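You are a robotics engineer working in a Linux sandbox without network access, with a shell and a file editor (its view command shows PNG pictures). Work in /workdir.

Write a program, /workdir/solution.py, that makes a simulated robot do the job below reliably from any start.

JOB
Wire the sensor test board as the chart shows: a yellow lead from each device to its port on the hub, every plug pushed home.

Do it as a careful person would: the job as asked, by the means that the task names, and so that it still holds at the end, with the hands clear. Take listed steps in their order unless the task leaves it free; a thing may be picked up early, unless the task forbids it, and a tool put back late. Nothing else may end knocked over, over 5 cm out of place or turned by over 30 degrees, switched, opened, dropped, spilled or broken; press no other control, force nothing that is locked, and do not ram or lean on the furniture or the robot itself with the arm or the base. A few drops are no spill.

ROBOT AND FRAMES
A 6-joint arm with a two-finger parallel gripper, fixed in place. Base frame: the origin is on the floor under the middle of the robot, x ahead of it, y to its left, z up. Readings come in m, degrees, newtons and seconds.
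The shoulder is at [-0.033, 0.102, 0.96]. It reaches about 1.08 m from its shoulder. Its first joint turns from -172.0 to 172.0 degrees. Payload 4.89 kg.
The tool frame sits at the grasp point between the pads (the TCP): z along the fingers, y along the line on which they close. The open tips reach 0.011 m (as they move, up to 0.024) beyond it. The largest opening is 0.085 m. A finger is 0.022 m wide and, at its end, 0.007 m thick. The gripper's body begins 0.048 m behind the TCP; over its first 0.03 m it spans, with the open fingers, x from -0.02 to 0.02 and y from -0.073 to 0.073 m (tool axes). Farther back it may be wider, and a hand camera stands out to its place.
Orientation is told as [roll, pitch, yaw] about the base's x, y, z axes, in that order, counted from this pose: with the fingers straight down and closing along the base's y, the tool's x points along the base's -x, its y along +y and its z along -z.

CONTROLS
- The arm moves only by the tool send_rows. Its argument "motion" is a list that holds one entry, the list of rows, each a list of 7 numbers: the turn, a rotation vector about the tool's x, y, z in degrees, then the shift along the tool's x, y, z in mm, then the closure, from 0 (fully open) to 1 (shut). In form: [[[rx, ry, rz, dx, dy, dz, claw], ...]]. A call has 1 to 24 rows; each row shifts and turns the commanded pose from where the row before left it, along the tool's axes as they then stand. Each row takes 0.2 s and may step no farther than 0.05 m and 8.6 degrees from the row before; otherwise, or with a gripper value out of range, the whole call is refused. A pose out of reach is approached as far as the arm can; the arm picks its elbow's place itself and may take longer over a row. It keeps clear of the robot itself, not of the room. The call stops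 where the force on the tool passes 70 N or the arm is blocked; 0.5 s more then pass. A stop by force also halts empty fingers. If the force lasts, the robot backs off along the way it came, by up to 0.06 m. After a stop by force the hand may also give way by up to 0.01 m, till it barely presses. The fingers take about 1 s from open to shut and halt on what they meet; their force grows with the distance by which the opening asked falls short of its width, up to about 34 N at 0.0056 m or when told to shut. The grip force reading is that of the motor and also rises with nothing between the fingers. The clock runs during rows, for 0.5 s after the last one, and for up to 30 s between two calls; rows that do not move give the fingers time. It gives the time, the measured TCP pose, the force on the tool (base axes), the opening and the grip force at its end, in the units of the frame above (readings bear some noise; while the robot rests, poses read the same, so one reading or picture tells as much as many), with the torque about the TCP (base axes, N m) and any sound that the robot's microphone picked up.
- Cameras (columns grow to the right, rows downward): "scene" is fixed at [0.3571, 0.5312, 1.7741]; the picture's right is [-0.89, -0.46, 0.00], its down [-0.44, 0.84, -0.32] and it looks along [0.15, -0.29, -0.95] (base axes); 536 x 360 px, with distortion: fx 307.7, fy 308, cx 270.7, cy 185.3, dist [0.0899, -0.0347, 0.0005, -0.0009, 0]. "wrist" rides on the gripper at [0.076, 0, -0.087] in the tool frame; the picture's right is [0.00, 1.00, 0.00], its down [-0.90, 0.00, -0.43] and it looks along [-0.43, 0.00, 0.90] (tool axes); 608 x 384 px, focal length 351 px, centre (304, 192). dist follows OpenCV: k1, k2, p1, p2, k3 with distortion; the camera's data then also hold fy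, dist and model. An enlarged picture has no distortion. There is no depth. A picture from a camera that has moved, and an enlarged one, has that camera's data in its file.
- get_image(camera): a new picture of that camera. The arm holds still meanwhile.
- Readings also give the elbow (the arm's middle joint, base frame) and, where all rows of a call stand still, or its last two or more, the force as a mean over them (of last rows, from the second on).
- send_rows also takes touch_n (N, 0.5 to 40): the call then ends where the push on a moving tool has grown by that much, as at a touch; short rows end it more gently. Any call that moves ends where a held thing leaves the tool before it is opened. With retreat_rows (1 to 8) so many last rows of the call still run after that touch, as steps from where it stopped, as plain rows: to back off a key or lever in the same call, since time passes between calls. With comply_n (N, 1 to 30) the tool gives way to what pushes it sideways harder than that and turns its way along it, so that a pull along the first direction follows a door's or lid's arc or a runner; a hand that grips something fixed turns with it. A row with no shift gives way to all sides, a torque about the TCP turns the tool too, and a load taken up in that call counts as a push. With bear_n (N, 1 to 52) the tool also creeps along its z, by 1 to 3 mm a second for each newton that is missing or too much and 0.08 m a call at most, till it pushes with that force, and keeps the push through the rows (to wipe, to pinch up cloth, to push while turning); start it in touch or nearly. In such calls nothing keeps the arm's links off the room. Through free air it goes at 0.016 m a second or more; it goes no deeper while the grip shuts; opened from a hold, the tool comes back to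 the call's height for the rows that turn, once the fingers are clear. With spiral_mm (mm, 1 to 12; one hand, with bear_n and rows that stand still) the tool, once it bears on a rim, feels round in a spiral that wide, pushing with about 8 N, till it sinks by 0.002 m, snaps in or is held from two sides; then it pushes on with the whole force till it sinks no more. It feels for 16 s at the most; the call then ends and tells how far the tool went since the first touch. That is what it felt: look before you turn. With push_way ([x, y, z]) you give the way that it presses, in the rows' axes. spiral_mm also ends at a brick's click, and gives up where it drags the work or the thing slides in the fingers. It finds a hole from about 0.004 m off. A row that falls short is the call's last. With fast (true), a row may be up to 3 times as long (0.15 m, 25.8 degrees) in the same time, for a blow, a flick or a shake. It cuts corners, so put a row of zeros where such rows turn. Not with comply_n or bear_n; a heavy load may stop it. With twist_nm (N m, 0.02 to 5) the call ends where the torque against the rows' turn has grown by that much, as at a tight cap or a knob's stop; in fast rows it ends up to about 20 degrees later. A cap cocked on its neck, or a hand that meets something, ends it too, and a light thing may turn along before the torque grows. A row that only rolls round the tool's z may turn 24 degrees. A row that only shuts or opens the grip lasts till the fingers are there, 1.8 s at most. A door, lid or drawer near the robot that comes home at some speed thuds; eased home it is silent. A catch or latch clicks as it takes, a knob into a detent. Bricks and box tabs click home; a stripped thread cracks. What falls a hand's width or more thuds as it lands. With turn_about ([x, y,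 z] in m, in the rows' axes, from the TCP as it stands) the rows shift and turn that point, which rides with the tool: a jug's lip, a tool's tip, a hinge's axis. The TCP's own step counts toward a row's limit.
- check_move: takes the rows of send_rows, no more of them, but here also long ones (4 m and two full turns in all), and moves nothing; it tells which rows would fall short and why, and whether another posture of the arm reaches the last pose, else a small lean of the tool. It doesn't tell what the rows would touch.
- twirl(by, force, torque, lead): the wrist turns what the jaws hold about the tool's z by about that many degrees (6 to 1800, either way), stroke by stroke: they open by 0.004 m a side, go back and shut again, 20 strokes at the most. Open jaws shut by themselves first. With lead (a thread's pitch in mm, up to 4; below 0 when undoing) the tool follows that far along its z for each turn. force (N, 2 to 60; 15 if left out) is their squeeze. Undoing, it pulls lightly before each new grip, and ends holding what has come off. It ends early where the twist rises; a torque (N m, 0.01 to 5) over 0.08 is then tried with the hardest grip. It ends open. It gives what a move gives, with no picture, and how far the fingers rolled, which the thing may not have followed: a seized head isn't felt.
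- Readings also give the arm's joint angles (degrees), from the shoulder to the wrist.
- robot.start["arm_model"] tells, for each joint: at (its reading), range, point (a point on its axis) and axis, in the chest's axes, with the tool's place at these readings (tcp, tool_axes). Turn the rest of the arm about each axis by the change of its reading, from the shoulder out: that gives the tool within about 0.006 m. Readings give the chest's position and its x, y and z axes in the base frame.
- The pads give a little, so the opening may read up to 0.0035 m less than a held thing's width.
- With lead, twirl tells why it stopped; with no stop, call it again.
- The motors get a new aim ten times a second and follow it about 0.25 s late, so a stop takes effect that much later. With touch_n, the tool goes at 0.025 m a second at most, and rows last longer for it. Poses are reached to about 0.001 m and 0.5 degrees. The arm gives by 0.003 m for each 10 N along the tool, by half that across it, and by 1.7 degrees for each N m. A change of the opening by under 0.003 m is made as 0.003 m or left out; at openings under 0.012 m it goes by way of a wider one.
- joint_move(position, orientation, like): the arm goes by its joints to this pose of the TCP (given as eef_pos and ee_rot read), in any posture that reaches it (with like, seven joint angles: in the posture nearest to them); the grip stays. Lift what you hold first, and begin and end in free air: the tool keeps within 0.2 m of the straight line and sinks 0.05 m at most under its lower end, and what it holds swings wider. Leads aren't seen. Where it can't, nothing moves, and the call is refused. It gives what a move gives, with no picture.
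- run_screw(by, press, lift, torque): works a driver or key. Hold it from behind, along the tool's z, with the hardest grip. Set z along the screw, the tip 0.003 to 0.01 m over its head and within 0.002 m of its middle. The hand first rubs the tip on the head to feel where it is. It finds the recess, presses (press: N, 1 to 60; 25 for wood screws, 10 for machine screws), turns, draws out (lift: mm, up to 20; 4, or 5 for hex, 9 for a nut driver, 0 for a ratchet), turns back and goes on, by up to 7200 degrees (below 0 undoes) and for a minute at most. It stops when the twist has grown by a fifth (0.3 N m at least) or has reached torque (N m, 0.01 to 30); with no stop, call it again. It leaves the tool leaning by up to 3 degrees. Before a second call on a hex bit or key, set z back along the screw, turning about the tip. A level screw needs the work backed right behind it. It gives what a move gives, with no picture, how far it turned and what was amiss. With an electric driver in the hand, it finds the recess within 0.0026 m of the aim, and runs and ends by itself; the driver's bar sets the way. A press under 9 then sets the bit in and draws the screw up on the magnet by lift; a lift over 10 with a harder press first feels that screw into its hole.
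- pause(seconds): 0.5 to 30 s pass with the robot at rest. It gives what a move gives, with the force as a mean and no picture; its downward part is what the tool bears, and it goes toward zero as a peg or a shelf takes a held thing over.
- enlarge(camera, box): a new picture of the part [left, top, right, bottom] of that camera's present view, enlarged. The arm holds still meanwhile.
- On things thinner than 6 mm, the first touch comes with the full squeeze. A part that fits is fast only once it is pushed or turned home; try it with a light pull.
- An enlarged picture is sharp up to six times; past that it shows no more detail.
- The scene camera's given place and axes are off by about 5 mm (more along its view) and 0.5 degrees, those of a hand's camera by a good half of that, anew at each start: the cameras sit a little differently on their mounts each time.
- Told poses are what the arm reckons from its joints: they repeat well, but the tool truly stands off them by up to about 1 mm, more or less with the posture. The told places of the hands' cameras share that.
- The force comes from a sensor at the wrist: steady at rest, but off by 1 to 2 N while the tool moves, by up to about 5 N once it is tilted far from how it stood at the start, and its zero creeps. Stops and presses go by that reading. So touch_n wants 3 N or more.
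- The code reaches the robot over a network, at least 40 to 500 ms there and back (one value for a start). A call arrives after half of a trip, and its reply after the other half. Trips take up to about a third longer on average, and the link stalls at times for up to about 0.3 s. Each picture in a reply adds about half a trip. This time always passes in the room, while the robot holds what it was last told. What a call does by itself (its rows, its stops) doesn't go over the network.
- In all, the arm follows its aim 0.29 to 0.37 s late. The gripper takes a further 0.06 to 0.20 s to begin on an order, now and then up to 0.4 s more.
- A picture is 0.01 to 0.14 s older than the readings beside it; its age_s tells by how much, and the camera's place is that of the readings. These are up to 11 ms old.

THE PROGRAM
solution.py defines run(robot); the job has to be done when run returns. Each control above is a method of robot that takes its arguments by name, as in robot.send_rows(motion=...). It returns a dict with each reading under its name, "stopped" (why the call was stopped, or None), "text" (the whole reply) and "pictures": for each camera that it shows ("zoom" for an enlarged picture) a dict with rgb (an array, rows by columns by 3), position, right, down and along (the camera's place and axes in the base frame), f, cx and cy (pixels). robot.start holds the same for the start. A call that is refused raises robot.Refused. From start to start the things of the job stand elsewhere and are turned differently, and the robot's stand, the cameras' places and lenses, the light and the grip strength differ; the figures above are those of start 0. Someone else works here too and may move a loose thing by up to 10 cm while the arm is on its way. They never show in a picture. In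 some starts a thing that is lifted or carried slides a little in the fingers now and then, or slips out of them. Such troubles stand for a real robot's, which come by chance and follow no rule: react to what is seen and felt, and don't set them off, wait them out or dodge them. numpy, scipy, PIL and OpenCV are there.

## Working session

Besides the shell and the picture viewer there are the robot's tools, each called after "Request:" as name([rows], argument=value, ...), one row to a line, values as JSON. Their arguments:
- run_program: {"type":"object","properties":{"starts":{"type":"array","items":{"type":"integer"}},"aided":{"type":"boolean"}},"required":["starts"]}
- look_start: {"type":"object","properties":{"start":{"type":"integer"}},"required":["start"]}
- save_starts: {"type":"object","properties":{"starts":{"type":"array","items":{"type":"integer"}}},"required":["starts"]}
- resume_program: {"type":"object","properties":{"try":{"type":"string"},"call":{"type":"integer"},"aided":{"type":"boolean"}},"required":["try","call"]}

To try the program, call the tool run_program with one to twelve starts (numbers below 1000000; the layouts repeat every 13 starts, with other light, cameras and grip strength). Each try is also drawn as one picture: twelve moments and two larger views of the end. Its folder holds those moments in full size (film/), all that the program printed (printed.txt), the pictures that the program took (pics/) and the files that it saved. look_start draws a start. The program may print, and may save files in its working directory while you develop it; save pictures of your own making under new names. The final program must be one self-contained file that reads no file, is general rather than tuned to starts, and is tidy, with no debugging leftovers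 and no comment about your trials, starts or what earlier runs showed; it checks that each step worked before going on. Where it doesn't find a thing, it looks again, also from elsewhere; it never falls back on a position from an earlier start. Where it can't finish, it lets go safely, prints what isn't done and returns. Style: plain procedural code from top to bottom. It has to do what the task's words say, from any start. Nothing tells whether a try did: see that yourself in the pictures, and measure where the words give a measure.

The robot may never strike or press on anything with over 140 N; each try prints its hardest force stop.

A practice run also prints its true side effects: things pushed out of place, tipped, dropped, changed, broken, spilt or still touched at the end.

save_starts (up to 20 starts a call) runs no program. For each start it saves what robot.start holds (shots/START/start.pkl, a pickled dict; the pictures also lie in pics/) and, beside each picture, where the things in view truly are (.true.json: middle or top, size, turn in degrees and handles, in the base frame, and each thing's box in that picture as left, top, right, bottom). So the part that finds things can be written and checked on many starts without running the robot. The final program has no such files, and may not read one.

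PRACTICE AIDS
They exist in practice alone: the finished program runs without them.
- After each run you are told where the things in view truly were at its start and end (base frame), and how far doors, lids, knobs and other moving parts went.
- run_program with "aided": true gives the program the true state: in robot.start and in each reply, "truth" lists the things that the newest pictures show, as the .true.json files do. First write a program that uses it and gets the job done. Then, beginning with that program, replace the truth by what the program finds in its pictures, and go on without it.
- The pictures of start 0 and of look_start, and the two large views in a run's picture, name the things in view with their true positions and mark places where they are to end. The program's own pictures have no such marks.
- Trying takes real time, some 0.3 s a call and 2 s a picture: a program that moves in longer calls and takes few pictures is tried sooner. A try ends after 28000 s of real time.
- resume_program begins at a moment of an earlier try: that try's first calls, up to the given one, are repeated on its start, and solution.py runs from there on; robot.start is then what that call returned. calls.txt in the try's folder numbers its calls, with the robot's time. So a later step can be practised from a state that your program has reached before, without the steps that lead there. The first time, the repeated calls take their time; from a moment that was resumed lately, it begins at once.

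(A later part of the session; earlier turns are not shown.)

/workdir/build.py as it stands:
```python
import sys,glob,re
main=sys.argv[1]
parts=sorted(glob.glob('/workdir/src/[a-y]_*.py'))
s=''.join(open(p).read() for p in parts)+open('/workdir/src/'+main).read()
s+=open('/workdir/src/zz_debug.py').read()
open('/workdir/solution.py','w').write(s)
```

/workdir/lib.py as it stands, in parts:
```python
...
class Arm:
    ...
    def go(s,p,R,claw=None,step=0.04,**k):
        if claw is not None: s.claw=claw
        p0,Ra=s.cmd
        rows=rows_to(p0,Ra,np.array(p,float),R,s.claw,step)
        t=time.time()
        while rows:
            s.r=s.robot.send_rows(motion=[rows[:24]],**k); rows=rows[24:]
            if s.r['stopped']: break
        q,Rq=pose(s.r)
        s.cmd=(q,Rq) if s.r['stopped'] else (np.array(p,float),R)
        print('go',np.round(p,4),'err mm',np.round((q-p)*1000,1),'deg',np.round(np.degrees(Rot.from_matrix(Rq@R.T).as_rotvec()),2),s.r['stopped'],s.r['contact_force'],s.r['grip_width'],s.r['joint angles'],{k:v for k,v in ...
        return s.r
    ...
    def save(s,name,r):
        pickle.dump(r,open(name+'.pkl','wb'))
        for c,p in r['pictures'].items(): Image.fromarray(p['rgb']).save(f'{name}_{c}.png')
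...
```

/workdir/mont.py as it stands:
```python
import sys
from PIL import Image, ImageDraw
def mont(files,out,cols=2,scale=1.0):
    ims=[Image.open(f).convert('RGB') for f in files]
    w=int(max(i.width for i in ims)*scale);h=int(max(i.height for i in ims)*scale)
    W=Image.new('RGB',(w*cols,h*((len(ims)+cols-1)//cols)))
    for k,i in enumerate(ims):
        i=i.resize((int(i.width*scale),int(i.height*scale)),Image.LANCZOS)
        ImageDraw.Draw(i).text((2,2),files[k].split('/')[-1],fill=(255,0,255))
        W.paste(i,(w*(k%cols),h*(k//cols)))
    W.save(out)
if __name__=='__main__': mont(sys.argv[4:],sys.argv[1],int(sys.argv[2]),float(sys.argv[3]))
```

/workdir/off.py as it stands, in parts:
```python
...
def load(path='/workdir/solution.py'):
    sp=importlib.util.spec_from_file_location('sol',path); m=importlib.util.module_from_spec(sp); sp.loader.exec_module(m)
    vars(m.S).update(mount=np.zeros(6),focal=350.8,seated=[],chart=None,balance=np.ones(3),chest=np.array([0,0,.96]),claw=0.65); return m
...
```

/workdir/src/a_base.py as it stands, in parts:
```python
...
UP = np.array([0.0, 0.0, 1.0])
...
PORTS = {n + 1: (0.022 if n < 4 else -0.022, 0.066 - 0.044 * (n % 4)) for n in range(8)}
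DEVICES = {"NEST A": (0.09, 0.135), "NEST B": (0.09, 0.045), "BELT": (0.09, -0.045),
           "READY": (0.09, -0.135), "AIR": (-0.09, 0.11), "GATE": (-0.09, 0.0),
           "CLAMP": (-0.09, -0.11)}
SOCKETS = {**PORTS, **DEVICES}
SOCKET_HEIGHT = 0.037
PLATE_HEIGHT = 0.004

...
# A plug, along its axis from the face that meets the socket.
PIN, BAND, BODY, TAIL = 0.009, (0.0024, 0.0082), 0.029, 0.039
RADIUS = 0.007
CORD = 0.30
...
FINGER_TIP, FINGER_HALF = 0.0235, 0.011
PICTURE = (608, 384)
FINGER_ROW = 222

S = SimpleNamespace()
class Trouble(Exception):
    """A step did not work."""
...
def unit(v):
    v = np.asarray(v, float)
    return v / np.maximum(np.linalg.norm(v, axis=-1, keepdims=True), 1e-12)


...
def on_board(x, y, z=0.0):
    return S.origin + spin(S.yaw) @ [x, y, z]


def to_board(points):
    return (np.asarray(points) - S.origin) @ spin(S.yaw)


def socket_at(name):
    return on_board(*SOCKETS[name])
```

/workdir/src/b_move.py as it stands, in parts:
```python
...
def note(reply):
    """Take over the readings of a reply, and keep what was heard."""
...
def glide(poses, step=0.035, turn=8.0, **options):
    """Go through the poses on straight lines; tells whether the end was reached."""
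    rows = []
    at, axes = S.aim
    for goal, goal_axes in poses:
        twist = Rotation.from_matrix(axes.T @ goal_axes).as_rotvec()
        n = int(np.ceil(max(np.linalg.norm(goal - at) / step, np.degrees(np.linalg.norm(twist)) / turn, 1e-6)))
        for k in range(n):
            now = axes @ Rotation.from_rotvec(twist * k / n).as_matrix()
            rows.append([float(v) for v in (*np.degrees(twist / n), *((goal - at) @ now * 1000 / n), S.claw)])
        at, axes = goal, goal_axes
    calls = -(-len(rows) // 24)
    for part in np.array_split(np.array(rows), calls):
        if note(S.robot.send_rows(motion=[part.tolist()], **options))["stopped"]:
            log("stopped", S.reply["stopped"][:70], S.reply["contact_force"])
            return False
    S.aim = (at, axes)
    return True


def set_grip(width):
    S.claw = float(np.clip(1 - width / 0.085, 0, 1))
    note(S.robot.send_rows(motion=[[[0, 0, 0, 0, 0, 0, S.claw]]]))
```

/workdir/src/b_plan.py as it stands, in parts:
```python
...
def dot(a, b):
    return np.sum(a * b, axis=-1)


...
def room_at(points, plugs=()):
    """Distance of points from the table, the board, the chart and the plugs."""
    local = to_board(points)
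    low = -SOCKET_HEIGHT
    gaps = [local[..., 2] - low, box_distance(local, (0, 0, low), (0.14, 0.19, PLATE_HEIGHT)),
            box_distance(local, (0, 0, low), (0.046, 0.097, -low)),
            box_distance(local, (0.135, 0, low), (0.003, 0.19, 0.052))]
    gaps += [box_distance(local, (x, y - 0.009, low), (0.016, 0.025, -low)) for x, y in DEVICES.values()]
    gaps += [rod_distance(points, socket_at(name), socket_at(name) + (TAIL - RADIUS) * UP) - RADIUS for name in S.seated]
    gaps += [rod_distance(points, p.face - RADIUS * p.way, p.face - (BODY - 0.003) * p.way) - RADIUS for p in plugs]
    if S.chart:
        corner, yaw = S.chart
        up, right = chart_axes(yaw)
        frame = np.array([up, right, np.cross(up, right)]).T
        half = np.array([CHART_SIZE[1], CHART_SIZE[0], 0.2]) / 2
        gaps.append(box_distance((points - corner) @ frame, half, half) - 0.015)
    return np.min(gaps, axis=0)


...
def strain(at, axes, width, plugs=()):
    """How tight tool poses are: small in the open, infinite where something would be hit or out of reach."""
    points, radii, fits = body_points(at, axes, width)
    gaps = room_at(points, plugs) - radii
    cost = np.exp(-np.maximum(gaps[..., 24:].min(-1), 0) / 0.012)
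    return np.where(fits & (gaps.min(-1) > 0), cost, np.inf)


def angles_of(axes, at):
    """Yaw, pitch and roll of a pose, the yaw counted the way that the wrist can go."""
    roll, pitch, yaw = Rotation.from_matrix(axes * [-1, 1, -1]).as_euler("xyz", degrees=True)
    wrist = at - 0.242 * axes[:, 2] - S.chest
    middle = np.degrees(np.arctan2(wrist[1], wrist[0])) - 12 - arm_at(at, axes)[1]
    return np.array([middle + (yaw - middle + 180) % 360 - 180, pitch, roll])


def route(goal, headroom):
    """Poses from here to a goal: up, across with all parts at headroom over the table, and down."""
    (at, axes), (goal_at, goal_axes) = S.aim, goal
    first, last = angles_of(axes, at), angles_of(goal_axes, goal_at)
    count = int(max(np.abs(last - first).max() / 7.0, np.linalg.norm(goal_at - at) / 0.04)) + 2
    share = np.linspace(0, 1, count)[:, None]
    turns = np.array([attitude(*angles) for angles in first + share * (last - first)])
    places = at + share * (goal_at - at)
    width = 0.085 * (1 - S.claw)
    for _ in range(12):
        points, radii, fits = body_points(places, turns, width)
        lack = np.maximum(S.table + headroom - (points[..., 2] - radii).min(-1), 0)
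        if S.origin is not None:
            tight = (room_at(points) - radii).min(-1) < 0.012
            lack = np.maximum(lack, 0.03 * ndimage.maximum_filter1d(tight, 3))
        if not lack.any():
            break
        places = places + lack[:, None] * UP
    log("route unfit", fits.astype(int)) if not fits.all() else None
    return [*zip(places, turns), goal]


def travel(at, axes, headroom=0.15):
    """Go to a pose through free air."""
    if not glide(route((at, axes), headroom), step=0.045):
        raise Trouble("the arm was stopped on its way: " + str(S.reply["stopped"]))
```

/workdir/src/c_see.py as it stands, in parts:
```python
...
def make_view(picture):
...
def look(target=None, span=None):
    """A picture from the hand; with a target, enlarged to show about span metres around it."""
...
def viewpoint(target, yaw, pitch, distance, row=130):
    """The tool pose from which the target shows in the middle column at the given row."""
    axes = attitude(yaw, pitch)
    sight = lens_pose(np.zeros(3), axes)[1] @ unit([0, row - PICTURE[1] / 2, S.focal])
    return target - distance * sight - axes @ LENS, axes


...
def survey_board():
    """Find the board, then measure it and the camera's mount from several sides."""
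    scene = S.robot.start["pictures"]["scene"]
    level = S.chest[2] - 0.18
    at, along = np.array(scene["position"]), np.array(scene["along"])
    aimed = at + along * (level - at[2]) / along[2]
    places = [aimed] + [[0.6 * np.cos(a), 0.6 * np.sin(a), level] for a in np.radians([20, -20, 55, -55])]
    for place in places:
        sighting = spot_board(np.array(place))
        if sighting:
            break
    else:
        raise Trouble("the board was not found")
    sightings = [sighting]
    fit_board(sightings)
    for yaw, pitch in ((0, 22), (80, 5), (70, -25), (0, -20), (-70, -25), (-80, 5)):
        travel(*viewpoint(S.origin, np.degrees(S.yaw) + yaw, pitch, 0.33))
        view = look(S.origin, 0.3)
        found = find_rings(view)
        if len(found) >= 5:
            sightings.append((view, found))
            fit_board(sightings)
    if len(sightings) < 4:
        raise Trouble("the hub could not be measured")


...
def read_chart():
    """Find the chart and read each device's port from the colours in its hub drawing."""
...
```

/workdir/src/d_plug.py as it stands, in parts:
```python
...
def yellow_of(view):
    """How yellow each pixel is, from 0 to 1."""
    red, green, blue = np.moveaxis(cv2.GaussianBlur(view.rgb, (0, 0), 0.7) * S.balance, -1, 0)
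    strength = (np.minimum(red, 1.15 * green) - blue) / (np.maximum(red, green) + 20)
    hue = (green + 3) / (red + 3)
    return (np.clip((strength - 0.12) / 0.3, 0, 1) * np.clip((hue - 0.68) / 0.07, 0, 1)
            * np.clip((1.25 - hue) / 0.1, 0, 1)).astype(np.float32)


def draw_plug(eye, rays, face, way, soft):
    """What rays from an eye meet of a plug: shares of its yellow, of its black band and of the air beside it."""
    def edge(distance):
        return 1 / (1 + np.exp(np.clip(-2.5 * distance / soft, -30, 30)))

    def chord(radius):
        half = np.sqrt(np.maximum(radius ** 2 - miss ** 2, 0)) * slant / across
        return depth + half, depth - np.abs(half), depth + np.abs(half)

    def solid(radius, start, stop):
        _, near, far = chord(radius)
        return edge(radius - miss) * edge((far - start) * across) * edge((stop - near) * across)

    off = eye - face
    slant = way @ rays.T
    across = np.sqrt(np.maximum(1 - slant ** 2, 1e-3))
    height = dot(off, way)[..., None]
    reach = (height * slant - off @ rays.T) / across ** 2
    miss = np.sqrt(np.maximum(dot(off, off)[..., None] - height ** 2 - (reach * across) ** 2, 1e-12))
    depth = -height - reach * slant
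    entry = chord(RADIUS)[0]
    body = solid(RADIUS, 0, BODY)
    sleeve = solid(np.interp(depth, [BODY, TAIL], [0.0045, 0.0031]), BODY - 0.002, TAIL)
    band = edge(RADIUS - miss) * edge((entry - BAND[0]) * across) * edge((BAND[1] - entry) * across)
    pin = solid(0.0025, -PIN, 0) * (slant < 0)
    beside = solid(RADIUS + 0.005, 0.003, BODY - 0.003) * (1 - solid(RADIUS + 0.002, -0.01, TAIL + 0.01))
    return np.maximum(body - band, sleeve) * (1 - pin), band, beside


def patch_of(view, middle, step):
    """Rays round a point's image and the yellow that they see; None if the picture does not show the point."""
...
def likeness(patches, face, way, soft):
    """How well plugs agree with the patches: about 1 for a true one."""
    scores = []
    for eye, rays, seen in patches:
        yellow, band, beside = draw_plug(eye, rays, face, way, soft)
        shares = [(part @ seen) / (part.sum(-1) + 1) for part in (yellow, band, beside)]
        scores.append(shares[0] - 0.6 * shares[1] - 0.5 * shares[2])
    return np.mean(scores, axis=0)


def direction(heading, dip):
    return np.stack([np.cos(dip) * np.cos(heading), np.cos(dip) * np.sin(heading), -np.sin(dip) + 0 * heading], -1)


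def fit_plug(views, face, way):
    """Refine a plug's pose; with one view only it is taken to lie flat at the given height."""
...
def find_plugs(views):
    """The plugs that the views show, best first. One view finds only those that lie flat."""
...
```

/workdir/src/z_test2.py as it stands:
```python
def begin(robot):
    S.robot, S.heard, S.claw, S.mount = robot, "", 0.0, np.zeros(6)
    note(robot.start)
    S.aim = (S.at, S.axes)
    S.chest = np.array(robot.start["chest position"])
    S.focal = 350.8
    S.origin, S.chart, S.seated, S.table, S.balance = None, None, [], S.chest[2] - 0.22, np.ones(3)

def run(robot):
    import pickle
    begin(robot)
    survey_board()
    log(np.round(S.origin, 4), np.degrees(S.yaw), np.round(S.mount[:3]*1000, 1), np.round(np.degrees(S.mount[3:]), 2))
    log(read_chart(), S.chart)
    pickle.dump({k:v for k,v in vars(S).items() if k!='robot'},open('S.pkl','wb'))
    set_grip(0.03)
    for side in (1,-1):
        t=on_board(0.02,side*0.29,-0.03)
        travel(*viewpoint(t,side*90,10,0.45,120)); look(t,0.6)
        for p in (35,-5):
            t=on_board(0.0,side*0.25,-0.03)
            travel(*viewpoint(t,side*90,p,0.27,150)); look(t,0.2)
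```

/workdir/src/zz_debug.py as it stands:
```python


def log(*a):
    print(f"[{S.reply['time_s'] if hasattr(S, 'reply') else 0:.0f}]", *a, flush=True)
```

View /workdir/v/m.png

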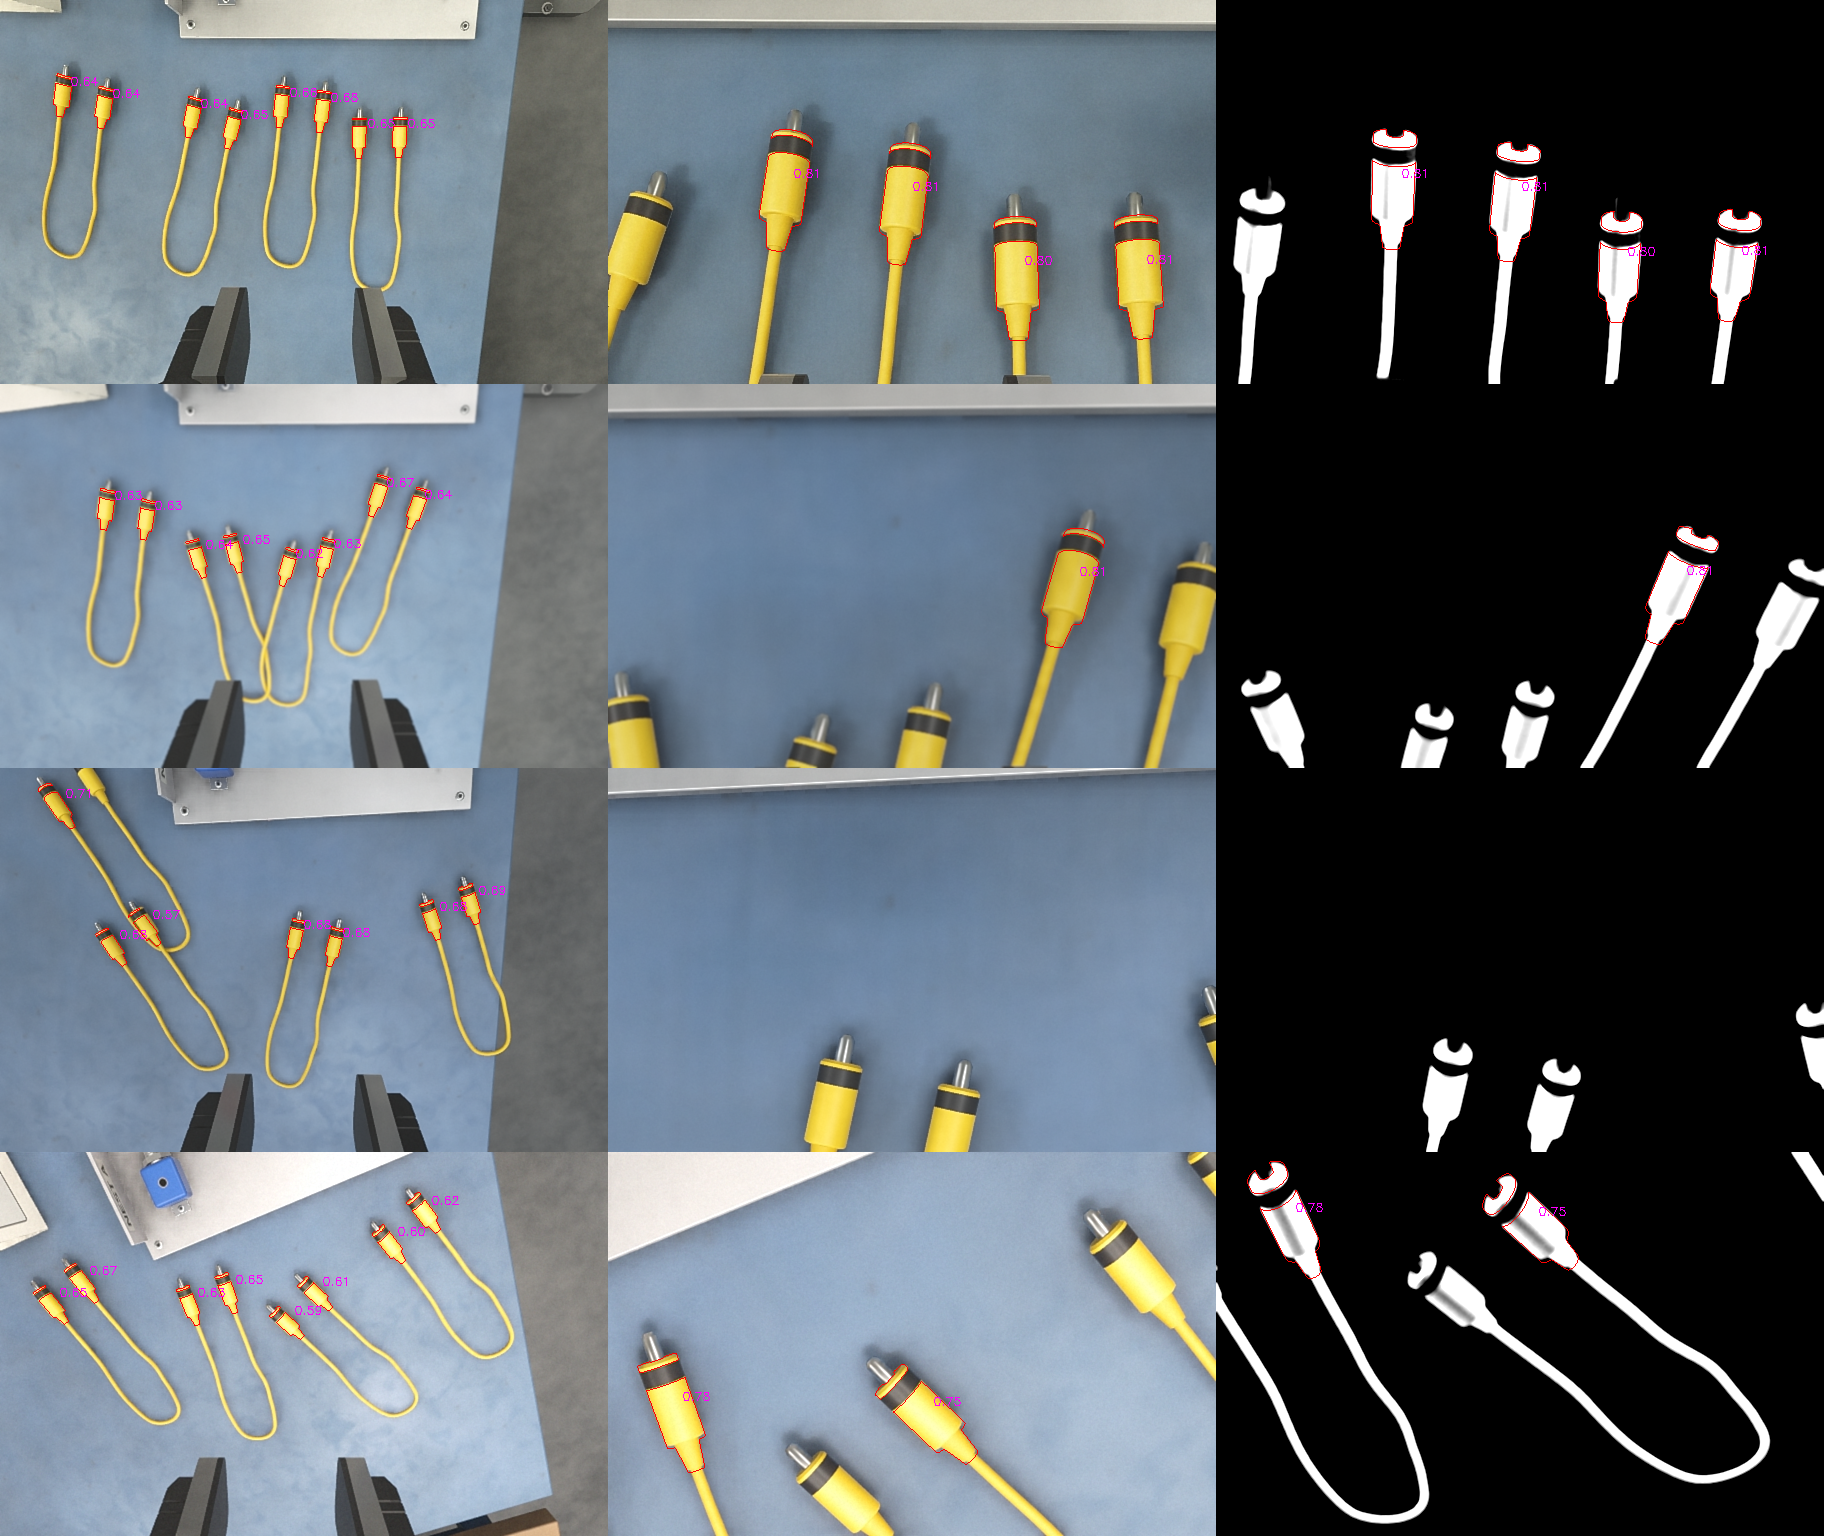

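```bash
cd /workdir; python3 - <<'E'
p='src/d_plug.py';s=open(p).read()
s=s.replace("np.clip((strength - 0.12) / 0.3, 0, 1)","np.clip((strength - 0.12) / 0.2, 0, 1)")
s=s.replace("shares = [(part @ seen) / (part.sum(-1) + 1) for part in (yellow, band, beside)]","shares = [(part ** 3 @ seen + 0.3) / ((part ** 3).sum(-1) + 1) for part in (yellow, band, beside)]")
open(p,'w').write(s)
E
python3 build.py z_test2.py
cat > t.py <<'E'
import pickle,numpy as np,cv2,off,glob,time
from scipy.optimize import least_squares
m=off.load();S=m.S
for st in (0,6,1):
  for k in (1,4):
    d=pickle.load(open(f'runs/011_start{st}/S.pkl','rb')); vars(S).update(d)
    fs=sorted(glob.glob(f'runs/011_start{st}/pics/*zoom.png'))[10:]
    vs=[m.make_view(off.pic(f)) for f in fs][k:k+2]
    if len(vs)<2: continue
    m.BAND,m.BODY,m.RADIUS,m.TAIL=(0.0024,0.0082),0.029,0.007,0.039
    for p in m.find_plugs(vs)[:2]:
        pa=[m.patch_of(v,p.middle,0.0004) for v in vs]
        h=np.arctan2(p.way[1],p.way[0])
        def f(x):
            m.BAND,m.BODY,m.RADIUS=(x[5]/1e3,x[6]/1e3),x[7]/1e3,x[8]/1e3
            return np.concatenate([m.draw_plug(e,r,p.face+x[:3]/1e3,m.direction(h+x[3]/57.3,x[4]/57.3),0.0004)[0]-s for e,r,s in pa])
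        x=least_squares(f,[0.1,.1,.1,.1,.1,2.4,8.2,29,7]).x; print(st,k,round(p.score,2),np.round(p.face+x[:3]/1e3,4),np.round(x[4:],2))
E
python3 t.py
```

```text
0 1 0.89 [0.5539 0.4449 0.746 ] [ 3.54  2.46  6.94 27.16  7.27]
0 1 0.89 [0.4793 0.4686 0.746 ] [ 4.33  2.65  7.09 27.07  7.22]
0 4 0.9 [ 0.6124 -0.0217  0.7468] [ 0.37  2.42  7.01 27.36  7.29]
0 4 0.9 [ 0.5183 -0.0118  0.7468] [ 1.96  2.59  7.1  27.37  7.25]
6 1 0.89 [0.4987 0.4451 0.7464] [ 3.54  2.47  6.99 27.21  7.2 ]
6 4 0.88 [ 0.6044 -0.0214  0.747 ] [ 2.06  2.59  6.92 27.18  7.24]
6 4 0.87 [ 0.5178 -0.0484  0.7468] [ 4.38  2.9   7.14 27.02  7.22]
1 1 0.89 [0.7851 0.4315 0.7474] [ 1.11  2.46  7.07 27.3   7.06]
1 1 0.88 [0.7148 0.4651 0.7471] [ 0.91  2.26  6.92 27.15  7.1 ]
```

```bash
cd /workdir; python3 - <<'E'
p='src/a_base.py';s=open(p).read()
s=s.replace("PIN, BAND, BODY, TAIL = 0.009, (0.0024, 0.0082), 0.029, 0.039\nRADIUS = 0.007","PIN, BAND, BODY, TAIL = 0.009, (0.0025, 0.0071), 0.0273, 0.039\nRADIUS = 0.0071")
s=s.replace("SOCKET_HEIGHT = 0.037\n","SOCKET_HEIGHT, SEAT = 0.0382, -0.0012\n")
s=s.replace("FINGER_ROW = 222\n","JAWS = 0.028\n")
open(p,'w').write(s)
p='src/d_plug.py';s=open(p).read()
s=s.replace("np.interp(depth, [BODY, TAIL], [0.0045, 0.0031])","np.interp(depth, [BODY, TAIL], [0.0051, 0.0032])")
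open(p,'w').write(s)
p='src/b_plan.py';s=open(p).read()
s=s[:s.index('def travel(')]+'''def travel(at, axes, headroom=0.15):
    """Go to a pose through free air."""
    for _ in range(3):
        if glide(route((at, axes), headroom), step=0.045):
            return
        if S.held and not holding():
            raise Trouble("the plug slipped out of the fingers")
        if "left the tool" not in S.reply["stopped"]:
            break
    raise Trouble("the arm was stopped on its way")


def vantage(target, yaw, pitch, distance, row=130, shifts=(0.0,)):
    """Free poses to look from, as near to the asked ones as the arm and the room allow."""
    changes = sorted(product((0, 20, -20, 40, -40, 65, -65, 90, -90, 135, -135), (0, 12, -12, 25), (1, 0.85, 1.2)),
                     key=lambda c: abs(c[0]) + 2.5 * abs(c[1]) + 150 * abs(c[2] - 1))
    for turn, tilt, scale in changes:
        at, axes = viewpoint(target, yaw + turn, pitch + tilt, distance * scale, row)
        places = at + np.array(shifts)[:, None] * axes[:, 1]
        if strain(places, np.array([axes] * len(places)), 0.085 * (1 - S.claw)).max() < 0.1:
            return [(place, axes) for place in places]
    raise Trouble("there is no free place to look from")


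'''
s=s.replace('''    local = to_board(points)
    low''','''    if S.origin is None:
        return points[..., 2] - S.table - 0.1
    local = to_board(points)
    low''')
s=s.replace('''        if S.origin is not None:
            tight = (room_at(points) - radii).min(-1) < 0.012
            lack = np.maximum(lack, 0.03 * ndimage.maximum_filter1d(tight, 3))
''','''        tight = (room_at(points) - radii).min(-1) < 0.012
        lack = np.maximum(lack, 0.03 * ndimage.maximum_filter1d(tight, 3))
''')
open(p,'w').write(s)
p='src/b_move.py';s=open(p).read()
s+='''def holding():
    return S.claw == 1 and 0.009 < S.reply["grip_width"] < 0.0175


'''
open(p,'w').write(s)
p='src/c_see.py';s=open(p).read()
s=s.replace("travel(*viewpoint(S.origin, np.degrees(S.yaw) + yaw, pitch, 0.33))","travel(*vantage(S.origin, np.degrees(S.yaw) + yaw, pitch, 0.33)[0])")
open(p,'w').write(s)
E
cat > src/e_work.py <<'E'
# ---------------------------------------------------------------- looking for plugs

def heading_yaw(way):
    """The hand's yaw that puts the camera on the given side."""
    return np.degrees(np.arctan2(-way[1], -way[0]))


def inspect(place, yaw, span, distance=0.27):
    """Two views of a place, and the loose plugs that they show."""
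    poses = vantage(place, yaw, 18, distance, 125, (-0.22 * distance, 0.22 * distance))
    views = []
    for pose in sorted(poses, key=lambda pose: np.linalg.norm(pose[0] - S.at)):
        travel(*pose, headroom=0.12)
        views.append(look(place, span))
    plugs = [p for p in find_plugs(views) if all(np.linalg.norm(p.face - socket_at(name)) > 0.012 for name in S.seated)]
    return views, plugs


def scan_side(side):
    """The plugs that lie flat on one side of the board."""
    middle = on_board(0.04, side * 0.27, RADIUS - SOCKET_HEIGHT)
    travel(*vantage(middle, side * 60, 12, 0.44, 120)[0])
    view = look(middle, 0.7)
    return view, [p for p in find_plugs([view]) if np.any(np.abs(to_board(p.face)[:2]) > (0.12, 0.14))]


# ---------------------------------------------------------------- planning a grip and an insertion

def in_hand(slant):
    """Face and way, in the tool frame, of a plug that is gripped at a slant to the fingers."""
    side, s, c = np.sign(slant), np.sin(np.radians(abs(slant))), np.cos(np.radians(slant))
    way = np.array([side * s, 0, c])
    corner = np.array([-side * FINGER_HALF, 0, FINGER_TIP])
    return corner + 0.0053 * np.array([side * c, 0, -s]) + (2 * FINGER_HALF * s + 0.004) * way, way


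def poses_for(face, way, hold, rolls):
    """Tool poses, rolled about a plug's axis, that have the plug in the given hold."""
    level = unit(np.cross(way, UP)) if abs(way[2]) < 0.9999 else np.array([0.0, 1.0, 0.0])
    closing = np.cos(rolls)[:, None] * level + np.sin(rolls)[:, None] * np.cross(way, level)
    outside = np.stack([np.broadcast_to(way, closing.shape), closing, np.cross(way, closing)], -1)
    own = unit(np.array([0, 1.0, 0]) - hold[1][1] * hold[1])
    axes = outside @ np.array([hold[1], own, np.cross(hold[1], own)])
    return face - axes @ hold[0], axes


def insertions(hold, name, toward):
    """Tool poses that have a held plug home in a socket, with their costs. The cord should leave toward a place."""
    at, axes = poses_for(socket_at(name) + SEAT * UP, -UP, hold, np.radians(np.arange(0, 360, 10)))
    cost = strain(at, axes, 0.022) + 0.5 * strain(at + 0.1 * UP, axes, 0.022)
    away = unit((axes[:, :, 2] + 1e-6 * axes[:, :, 0]) * [1, 1, 0])
    cost += 0.6 * (np.arccos(np.clip(away @ unit((toward - socket_at(name)) * [1, 1, 0]), -1, 1)) / (np.pi / 2)) ** 2
    return at, axes, cost


def plan_grip(plug, others, name, toward):
    """The cheapest way to grip a plug so that it can then go into the socket: cost, tool pose and hold."""
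    best = (np.inf, None, None)
    for slant in (20, 25, 30, 35, 40, 45, 50, 55, 60, 70, -35, -45, -55, -65):
        hold = in_hand(slant)
        at, axes = poses_for(plug.face, plug.way, hold, np.radians(np.arange(0, 360, 15)))
        cost = strain(at, axes, JAWS, others) + 0.5 * strain(at + 0.08 * UP, axes, JAWS) + 1.5 * axes[:, 2, 1] ** 2
        cost += insertions(hold, name, toward)[2].min() + abs(slant) / 25 + 0.5 * (slant < 0)
        if cost.min() < best[0]:
            best = (cost.min(), (at[cost.argmin()], axes[cost.argmin()]), hold)
    return best


# ---------------------------------------------------------------- gripping and plugging in

def take(plug, views, others, name, toward):
    """Grip a plug and lift it a little."""
    cost, pose, hold = plan_grip(plug, others, name, toward)
    if pose is None:
        raise Trouble("no way to grip the plug")
    at, axes = pose
    log("grip", round(cost, 2), "slant", round(np.degrees(np.arctan2(hold[1][0], hold[1][2]))), np.round(angles_of(axes, at)), np.round(to_board(plug.face), 3), np.round(plug.way, 2))
    if abs(0.085 * (1 - S.claw) - JAWS) > 0.001:
        set_grip(JAWS)
    back = unit(UP - 0.6 * axes[:, 2])
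    travel(at + 0.035 * back, axes, headroom=0.1)
    view = look(plug.middle, 0.09)
    view.yellow = yellow_of(view)
    again = fit_plug([*views, view], plug.face, plug.way)
    close = fit_plug([view], plug.face, plug.way)
    log("recheck", again and round(again.score, 2), close and (round(close.score, 2), np.round((close.middle - plug.middle) * 1000, 1)))
    if close is None or close.score < 0.6 or np.linalg.norm(close.middle - plug.middle) > 0.004:
        raise Trouble("the plug is no longer where it was seen")
    at = at + again.face - plug.face
    glide([(at + 0.008 * back, axes)], step=0.012)
    glide([(at, axes)], step=0.004)
    snap("grip")
    set_grip(0)
    log("closed", S.reply["grip_width"], S.reply["contact_force"])
    S.held = hold
    glide([(at + 0.03 * UP, axes)], step=0.012)
    if not holding():
        raise Trouble("the plug was missed")


def measure_hold():
    """Where the held plug sits between the fingers, from a picture."""
    face, way = S.held
    view = look(S.at + S.axes @ (face - 0.008 * way), 0.085)
    view.yellow = yellow_of(view)
    eye, rays, seen = patch_of(view, S.at + S.axes @ (face - 0.012 * way), 0.0005)
    eye, rays = (eye - S.at) @ S.axes, rays @ S.axes
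    slant = np.arctan2(way[0], way[2])

    def pose(x):
        new_way = np.array([np.sin(slant + x[3] / 20), 0, np.cos(slant + x[3] / 20)])
        return face + 0.015 * (new_way - way) + x[:3] / 1000, new_way

    def misses(x, soft):
        return np.concatenate([draw_plug(eye, rays, *pose(x), soft)[0] - seen, x * 0.5])

    x = np.full(4, 0.01)
    for soft in (0.002, 0.0008, 0.0003):
        x = least_squares(misses, x, args=(soft,), max_nfev=20, xtol=1e-3).x
    score = likeness([(eye, rays, seen)], *pose(x), 0.0005)
    log("hold", np.round(x[:3], 1), round(np.degrees(x[3] / 20), 1), round(score, 2))
    if score < 0.6:
        raise Trouble("the plug is not seen between the fingers")
    S.held = pose(x)


def plug_in(name, toward):
    """Push the held plug home, let go and withdraw."""
    at, axes, cost = insertions(S.held, name, toward)
    at, axes = at[cost.argmin()], axes[cost.argmin()]
    log("insert", name, round(cost.min(), 2), np.round(angles_of(axes, at)))
    travel(at + 0.03 * UP, axes, headroom=0.09)
    measure_hold()
    options = poses_for(socket_at(name) + SEAT * UP, -UP, S.held, np.radians(np.arange(0, 360, 2)))
    k = dot(options[1][:, :, 1], axes[:, 1]).argmax()
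    at, axes = options[0][k], options[1][k]
    glide([(at + 0.013 * UP, axes)], step=0.008)
    S.heard = ""
    glide([(at - 0.001 * UP, axes)], step=0.002, touch_n=6)
    short = S.at[2] - at[2]
    log("touch", round(short * 1000, 1), S.reply["contact_force"], S.heard)
    if short < 0.005:
        glide([(S.at - 0.012 * UP, axes)], step=0.002, touch_n=22)
    else:
        note(S.robot.send_rows(motion=[[[0, 0, 0, 0, 0, 0, 1.0]] * 3], bear_n=21, spiral_mm=4,
                               push_way=[float(v) for v in -UP @ S.axes]))
    log("pushed", np.round((S.at - at) * 1000, 1), S.reply["contact_force"], S.heard)
    if "snap" not in S.heard:
        raise Trouble("the plug did not go home")
    glide([(S.at + 0.0005 * UP, S.axes)])
    set_grip(0.024)
    S.held = None
    S.seated.append(name)
    snap("seated")
    glide([(S.at - 0.02 * S.axes[:, 2] + 0.01 * UP, S.axes), (S.at - 0.05 * S.axes[:, 2] + 0.05 * UP, S.axes)], step=0.015)
    log("withdrawn", S.heard)


def lay_down(name, spot):
    """Lift the whole lead, set its free plug down at the spot and lead the held one toward its socket."""
    at, axes, cost = insertions(S.held, name, spot)
    at, axes = at[cost.argmin()], axes[cost.argmin()]
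    grip = at - socket_at(name)
    inward = unit((socket_at(name) - spot) * [1, 1, 0])
    glide([(S.aim[0] + 0.1 * UP, S.aim[1])], step=0.02)
    travel(np.array([*S.at[:2], S.table + 0.33 + grip[2]]), axes)
    travel(spot + grip + 0.03 * inward + 0.33 * UP, axes)
    S.robot.pause(seconds=1.0)
    snap("hang")
    glide([(spot + grip + out * inward + up * UP, axes) for out, up in ((0.03, 0.255), (0.09, 0.225))]
          + [(at + 0.1 * UP, axes)], step=0.02)


def wire(device, port):
    side = np.sign(DEVICES[device][1]) or 1
    spot = on_board(-0.005, side * 0.17, PLATE_HEIGHT - SOCKET_HEIGHT)
    view, plugs = scan_side(side)
    plug = min(plugs, key=lambda p: plan_grip(p, [q for q in plugs if q is not p], port, spot)[0] + 3 * np.linalg.norm(p.face - spot))
    views, near = inspect(plug.middle, heading_yaw(plug.way), 0.16)
    plug = min(near, key=lambda p: np.linalg.norm(p.middle - plug.middle))
    take(plug, views, [q for q in near if q is not plug], port, spot)
    lay_down(port, spot)
    plug_in(port, spot)
    views, near = inspect(spot + 0.01 * UP, -side * 90, 0.3, 0.3)
    snap("lying")
    log([(np.round(to_board(p.face), 3), np.round(p.way, 2), round(p.score, 2)) for p in near])
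    plug = min(near, key=lambda p: np.linalg.norm(p.middle - spot))
    take(plug, views, [q for q in near if q is not plug], device, socket_at(port))
    plug_in(device, socket_at(port))


E
cat > src/z_test3.py <<'E'
def begin(robot):
    S.robot, S.heard, S.claw, S.mount, S.held = robot, "", 0.0, np.zeros(6), None
    note(robot.start)
    S.aim = (S.at, S.axes)
    S.chest = np.array(robot.start["chest position"])
    S.focal = 350.8
    S.origin, S.chart, S.seated, S.table, S.balance = None, None, [], S.chest[2] - 0.22, np.ones(3)

def run(robot):
    begin(robot)
    survey_board()
    pairs = read_chart()
    dump()
    try:
        for device in ("NEST B", "BELT", "GATE", "NEST A", "READY", "AIR", "CLAMP"):
            log("=====", device)
            wire(device, pairs[device])
    except Exception as e:
        import traceback; traceback.print_exc()
    snap("end")
E
cat > src/zz_debug.py <<'E'


def log(*a):
    print(f"[{S.reply['time_s'] if hasattr(S, 'reply') else 0:.0f}]", *a, flush=True)


def dump(name='S.pkl'):
    import pickle
    pickle.dump({k: v for k, v in vars(S).items() if k != 'robot'}, open(name, 'wb'))


def snap(tag):
    from PIL import Image
    p = S.robot.start['pictures']['scene']
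    d = S.origin - p['position']; z = d @ p['along']
    u = p['cx'] + p['f'] * (d @ p['right']) / z; v = p['cy'] + p['f'] * (d @ p['down']) / z; w = p['f'] * 0.4 / z
    r = S.robot.enlarge(camera='scene', box=[max(0, int(u - w)), max(0, int(v - w * .67)), min(536, int(u + w)), min(360, int(v + w * .67))])
    Image.fromarray(r['pictures']['zoom']['rgb']).save(f"s{S.reply['time_s']:04.0f}_{tag}.png")
E
python3 build.py z_test3.py
```

```text
(no output)
```

Request:
run_program(starts=[0], aided=true)

```text
start 0: the program ran to its end; ended at 94 s after 44 calls; force stops 0; side effects: tb lead1 a is still touched; picture: runs/012_start0/film.png
truly, at the start (base frame, m): yellow lead middle [0.498, 0.583, 0.743]; yellow plug middle [0.48, 0.483, 0.747], turned 8.0 degrees; yellow plug middle [0.52, 0.483, 0.747], turned 172.0 degrees; yellow lead middle [0.587, 0.556, 0.743]; yellow plug middle [0.556, 0.459, 0.747], turned 0.0 degrees; yellow plug middle [0.596, 0.454, 0.747], turned 165.0 degrees; yellow lead middle [0.689, 0.566, 0.743]; yellow plug middle [0.644, 0.475, 0.747], turned -9.0 degrees; yellow plug middle [0.682, 0.465, 0.747], turned 156.0 degrees; yellow lead middle [0.813, 0.547, 0.743]; yellow plug middle [0.767, 0.456, 0.747], turned -9.0 degrees; yellow plug middle [0.805, 0.446, 0.747], turned 155.0 degrees; yellow lead middle [0.517, -0.128, 0.743]; yellow plug middle [0.517, -0.026, 0.747], turned -3.0 degrees; yellow plug middle [0.556, -0.033, 0.747], turned 155.0 degrees; yellow lead middle [0.604, -0.138, 0.743]
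truly, at the end (base frame, m): yellow lead middle [0.498, 0.583, 0.743]; yellow plug middle [0.48, 0.483, 0.747], turned 8.0 degrees; yellow plug middle [0.52, 0.483, 0.747], turned 172.0 degrees; yellow lead middle [0.562, 0.352, 0.784]; yellow plug middle [0.534, 0.282, 0.799], turned -95.0 degrees; yellow plug middle [0.691, 0.416, 0.747], turned 114.0 degrees; yellow lead middle [0.689, 0.566, 0.743]; yellow plug middle [0.644, 0.475, 0.747], turned -9.0 degrees; yellow plug middle [0.682, 0.465, 0.747], turned 156.0 degrees; yellow lead middle [0.813, 0.547, 0.743]; yellow plug middle [0.767, 0.456, 0.747], turned -9.0 degrees; yellow plug middle [0.805, 0.446, 0.747], turned 155.0 degrees; yellow lead middle [0.517, -0.128, 0.743]; yellow lead middle [0.604, -0.138, 0.743]; yellow plug middle [0.61, -0.035, 0.747], turned -6.0 degrees; yellow plug middle [0.649, -0.045, 0.747], turned 152.0 degrees
[31] chart 0.8 [0.864 0.239 0.862] 0 [0.11 0.08 0.09 0.14 0.06 0.1  0.1  0.01]
[31] ===== NEST B
[42] grip 1.67 slant 30 [84. 57.  0.] [ 0.     0.235 -0.032] [-0.11 -0.99 -0.05]
[49] recheck 0.97 (0.97, array([ 0.3, -0.2, -0. ]))
[55] closed 0.014 [0.7, 0.2, -1.1]
[70] insert 5 0.06 [ 80. -30.   0.]
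[72] hold [ 2.9  0.3 -4.9] 12.0 0.92
[76] stopped stopped in row 4: the force on the tool changed by as much as was aske [-0.1, -0.2, 3.6]
[76] touch 11.4 [-0.1, -0.2, 3.6]  
[94] pushed [1.1 0.8 8.2] [-2.7, 2.6, 10.4]   
Traceback (most recent call last):
  File "solution.py", line 850, in run
    wire(device, pairs[device])
    ~~~~^^^^^^^^^^^^^^^^^^^^^^^
  File "solution.py", line 825, in wire
    plug_in(port, spot)
    ~~~~~~~^^^^^^^^^^^^
  File "solution.py", line 791, in plug_in
    raise Trouble("the plug did not go home")
<run_path>.Trouble: the plug did not go home
```

```bash
cd /workdir; ls runs/012_start0 runs/012_start0/pics | tr '\n' ' '; python3 mont.py v/m.png 3 1.1 runs/012_start0/s0*.png $(ls runs/012_start0/pics/*zoom.png | tail -7 | sed -n '1,2p;3p;6p')
```

```text
runs/012_start0: S.pkl calls.txt film film.png pics printed.txt s0052_grip.png s0064_hang.png s0094_end.png solution.py  runs/012_start0/pics: 000_scene.json 000_scene.png 000_wrist.json 000_wrist.png 002_zoom.json 002_zoom.png 003_zoom.json 003_zoom.png 006_zoom.json 006_zoom.png 009_zoom.json 009_zoom.png 011_zoom.json 011_zoom.png 014_zoom.json 014_zoom.png 016_zoom.json 016_zoom.png 019_zoom.json 019_zoom.png 021_zoom.json 021_zoom.png 022_zoom.json 022_zoom.png 025_zoom.json 025_zoom.png 028_zoom.json 028_zoom.png 030_zoom.json 030_zoom.png 034_zoom.json 034_zoom.png 038_zoom.json 038_zoom.png 047_zoom.json 047_zoom.png 051_zoom.json 051_zoom.png 057_zoom.json 057_zoom.png 
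```

View /workdir/v/m.png

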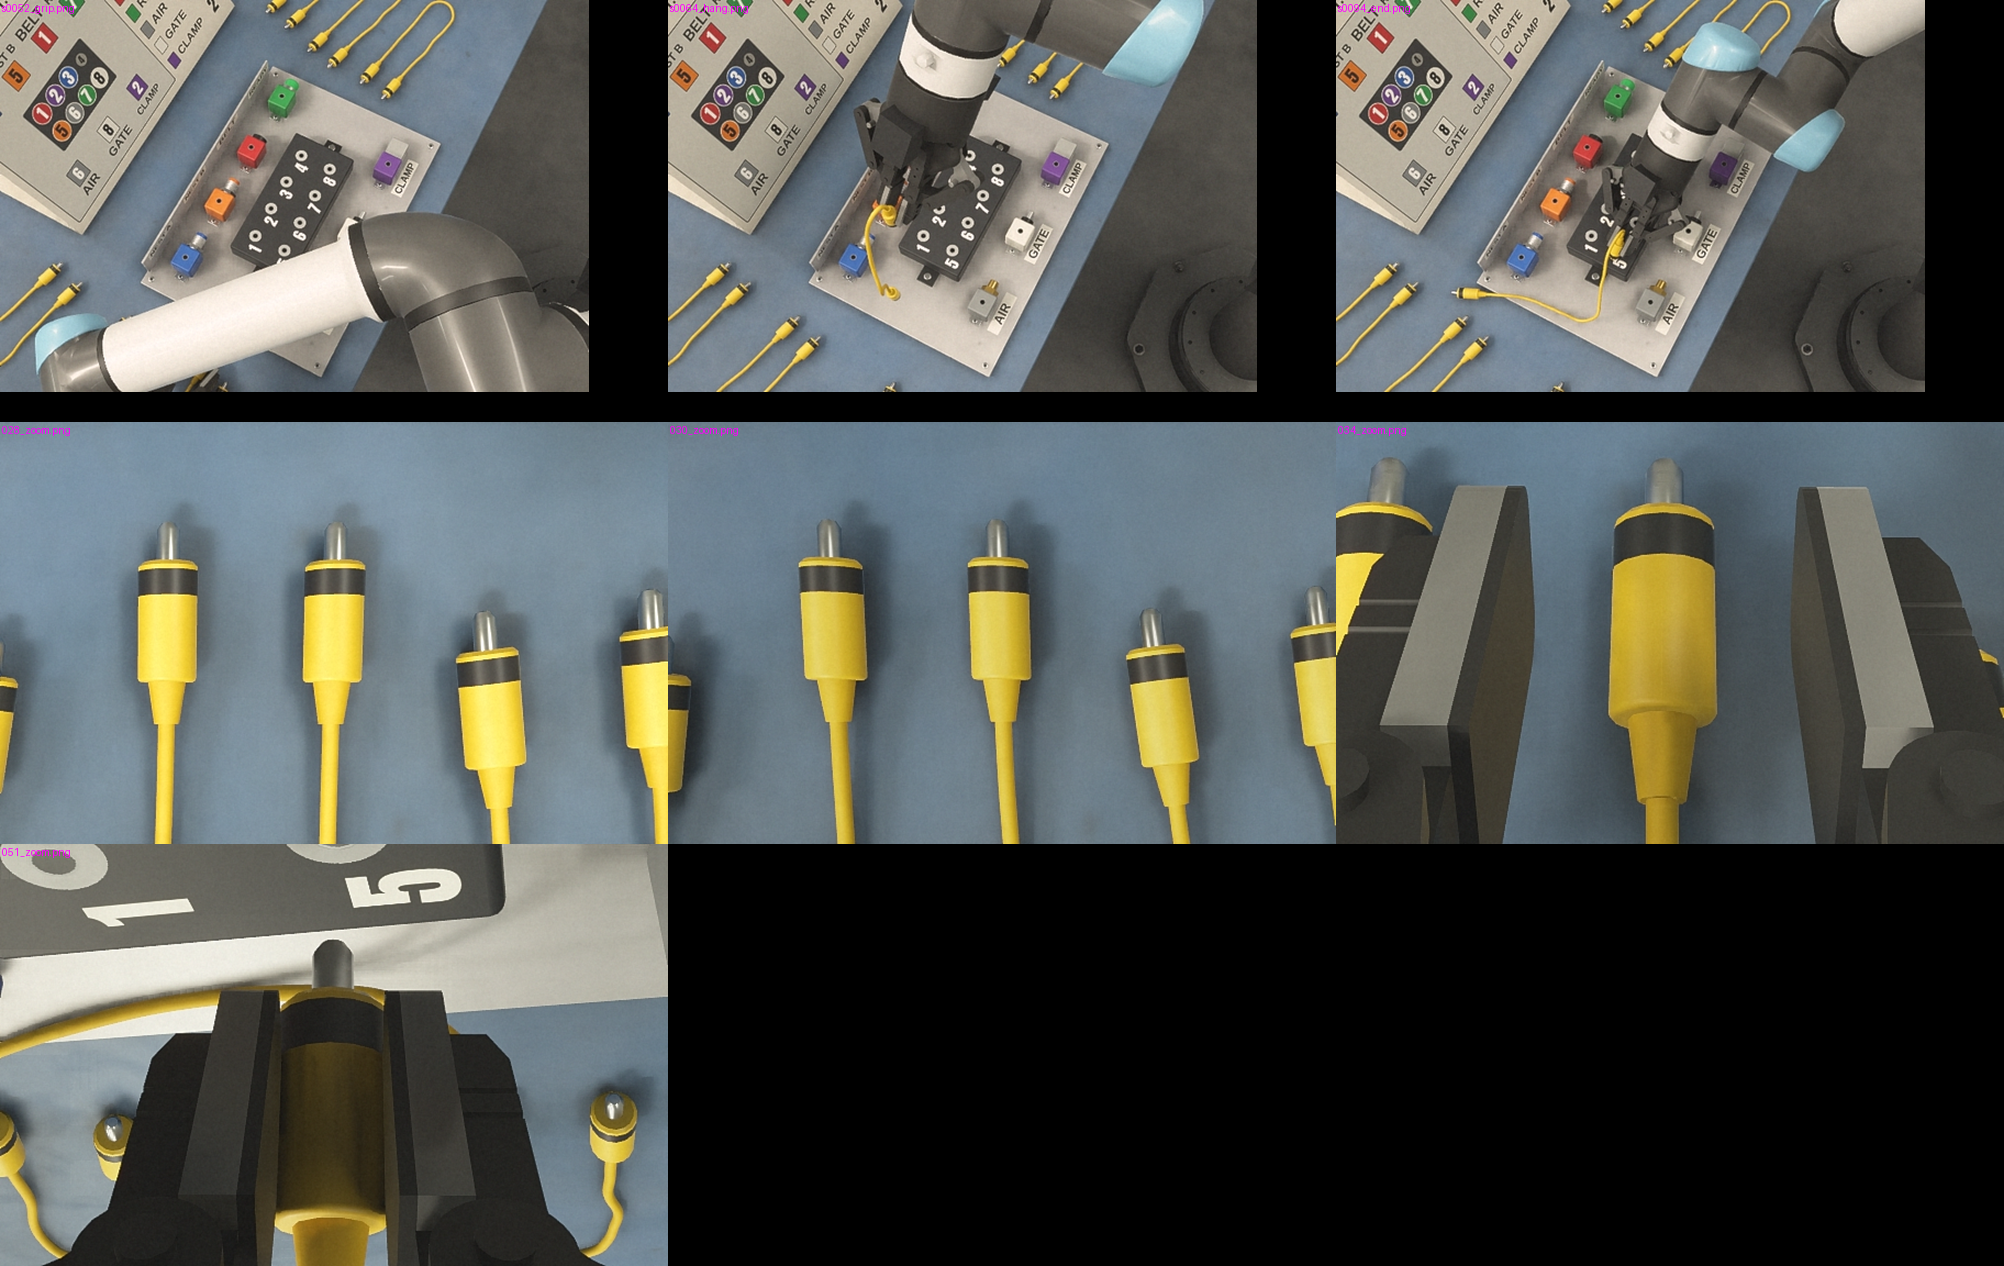

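```bash
cd /workdir; python3 - <<'E'
p='src/e_work.py';s=open(p).read()
s=s.replace('''    if score < 0.6:
        raise Trouble("the plug is not seen between the fingers")
    S.held = pose(x)
''','''    keep("hold", (view, S.at, S.axes, S.held))
''')
s=s.replace('''    side = np.sign(DEVICES[device][1]) or 1
    spot = on_board(-0.005, side * 0.17, PLATE_HEIGHT - SOCKET_HEIGHT)
    view, plugs = scan_side(side)
''','''    side, lay = {"NEST B": (1, -1), "BELT": (-1, -1), "GATE": (1, 1), "NEST A": (1, 1), "READY": (-1, -1), "AIR": (1, 1), "CLAMP": (-1, -1)}[device]
    spot = on_board(-0.005, PORTS[port][1] + lay * 0.225, PLATE_HEIGHT - SOCKET_HEIGHT)
    view, plugs = scan_side(side)
''').replace("inspect(spot + 0.01 * UP, -side * 90, 0.3, 0.3)","inspect(spot + 0.01 * UP, -lay * 90, 0.3, 0.3)")
open(p,'w').write(s)
E
cat >> src/zz_debug.py <<'E'


def keep(tag, data):
    import pickle
    pickle.dump(data, open(f"k{S.reply['time_s']:04.0f}_{tag}.pkl", 'wb'))
E
python3 build.py z_test3.py
```

```text
(no output)
```

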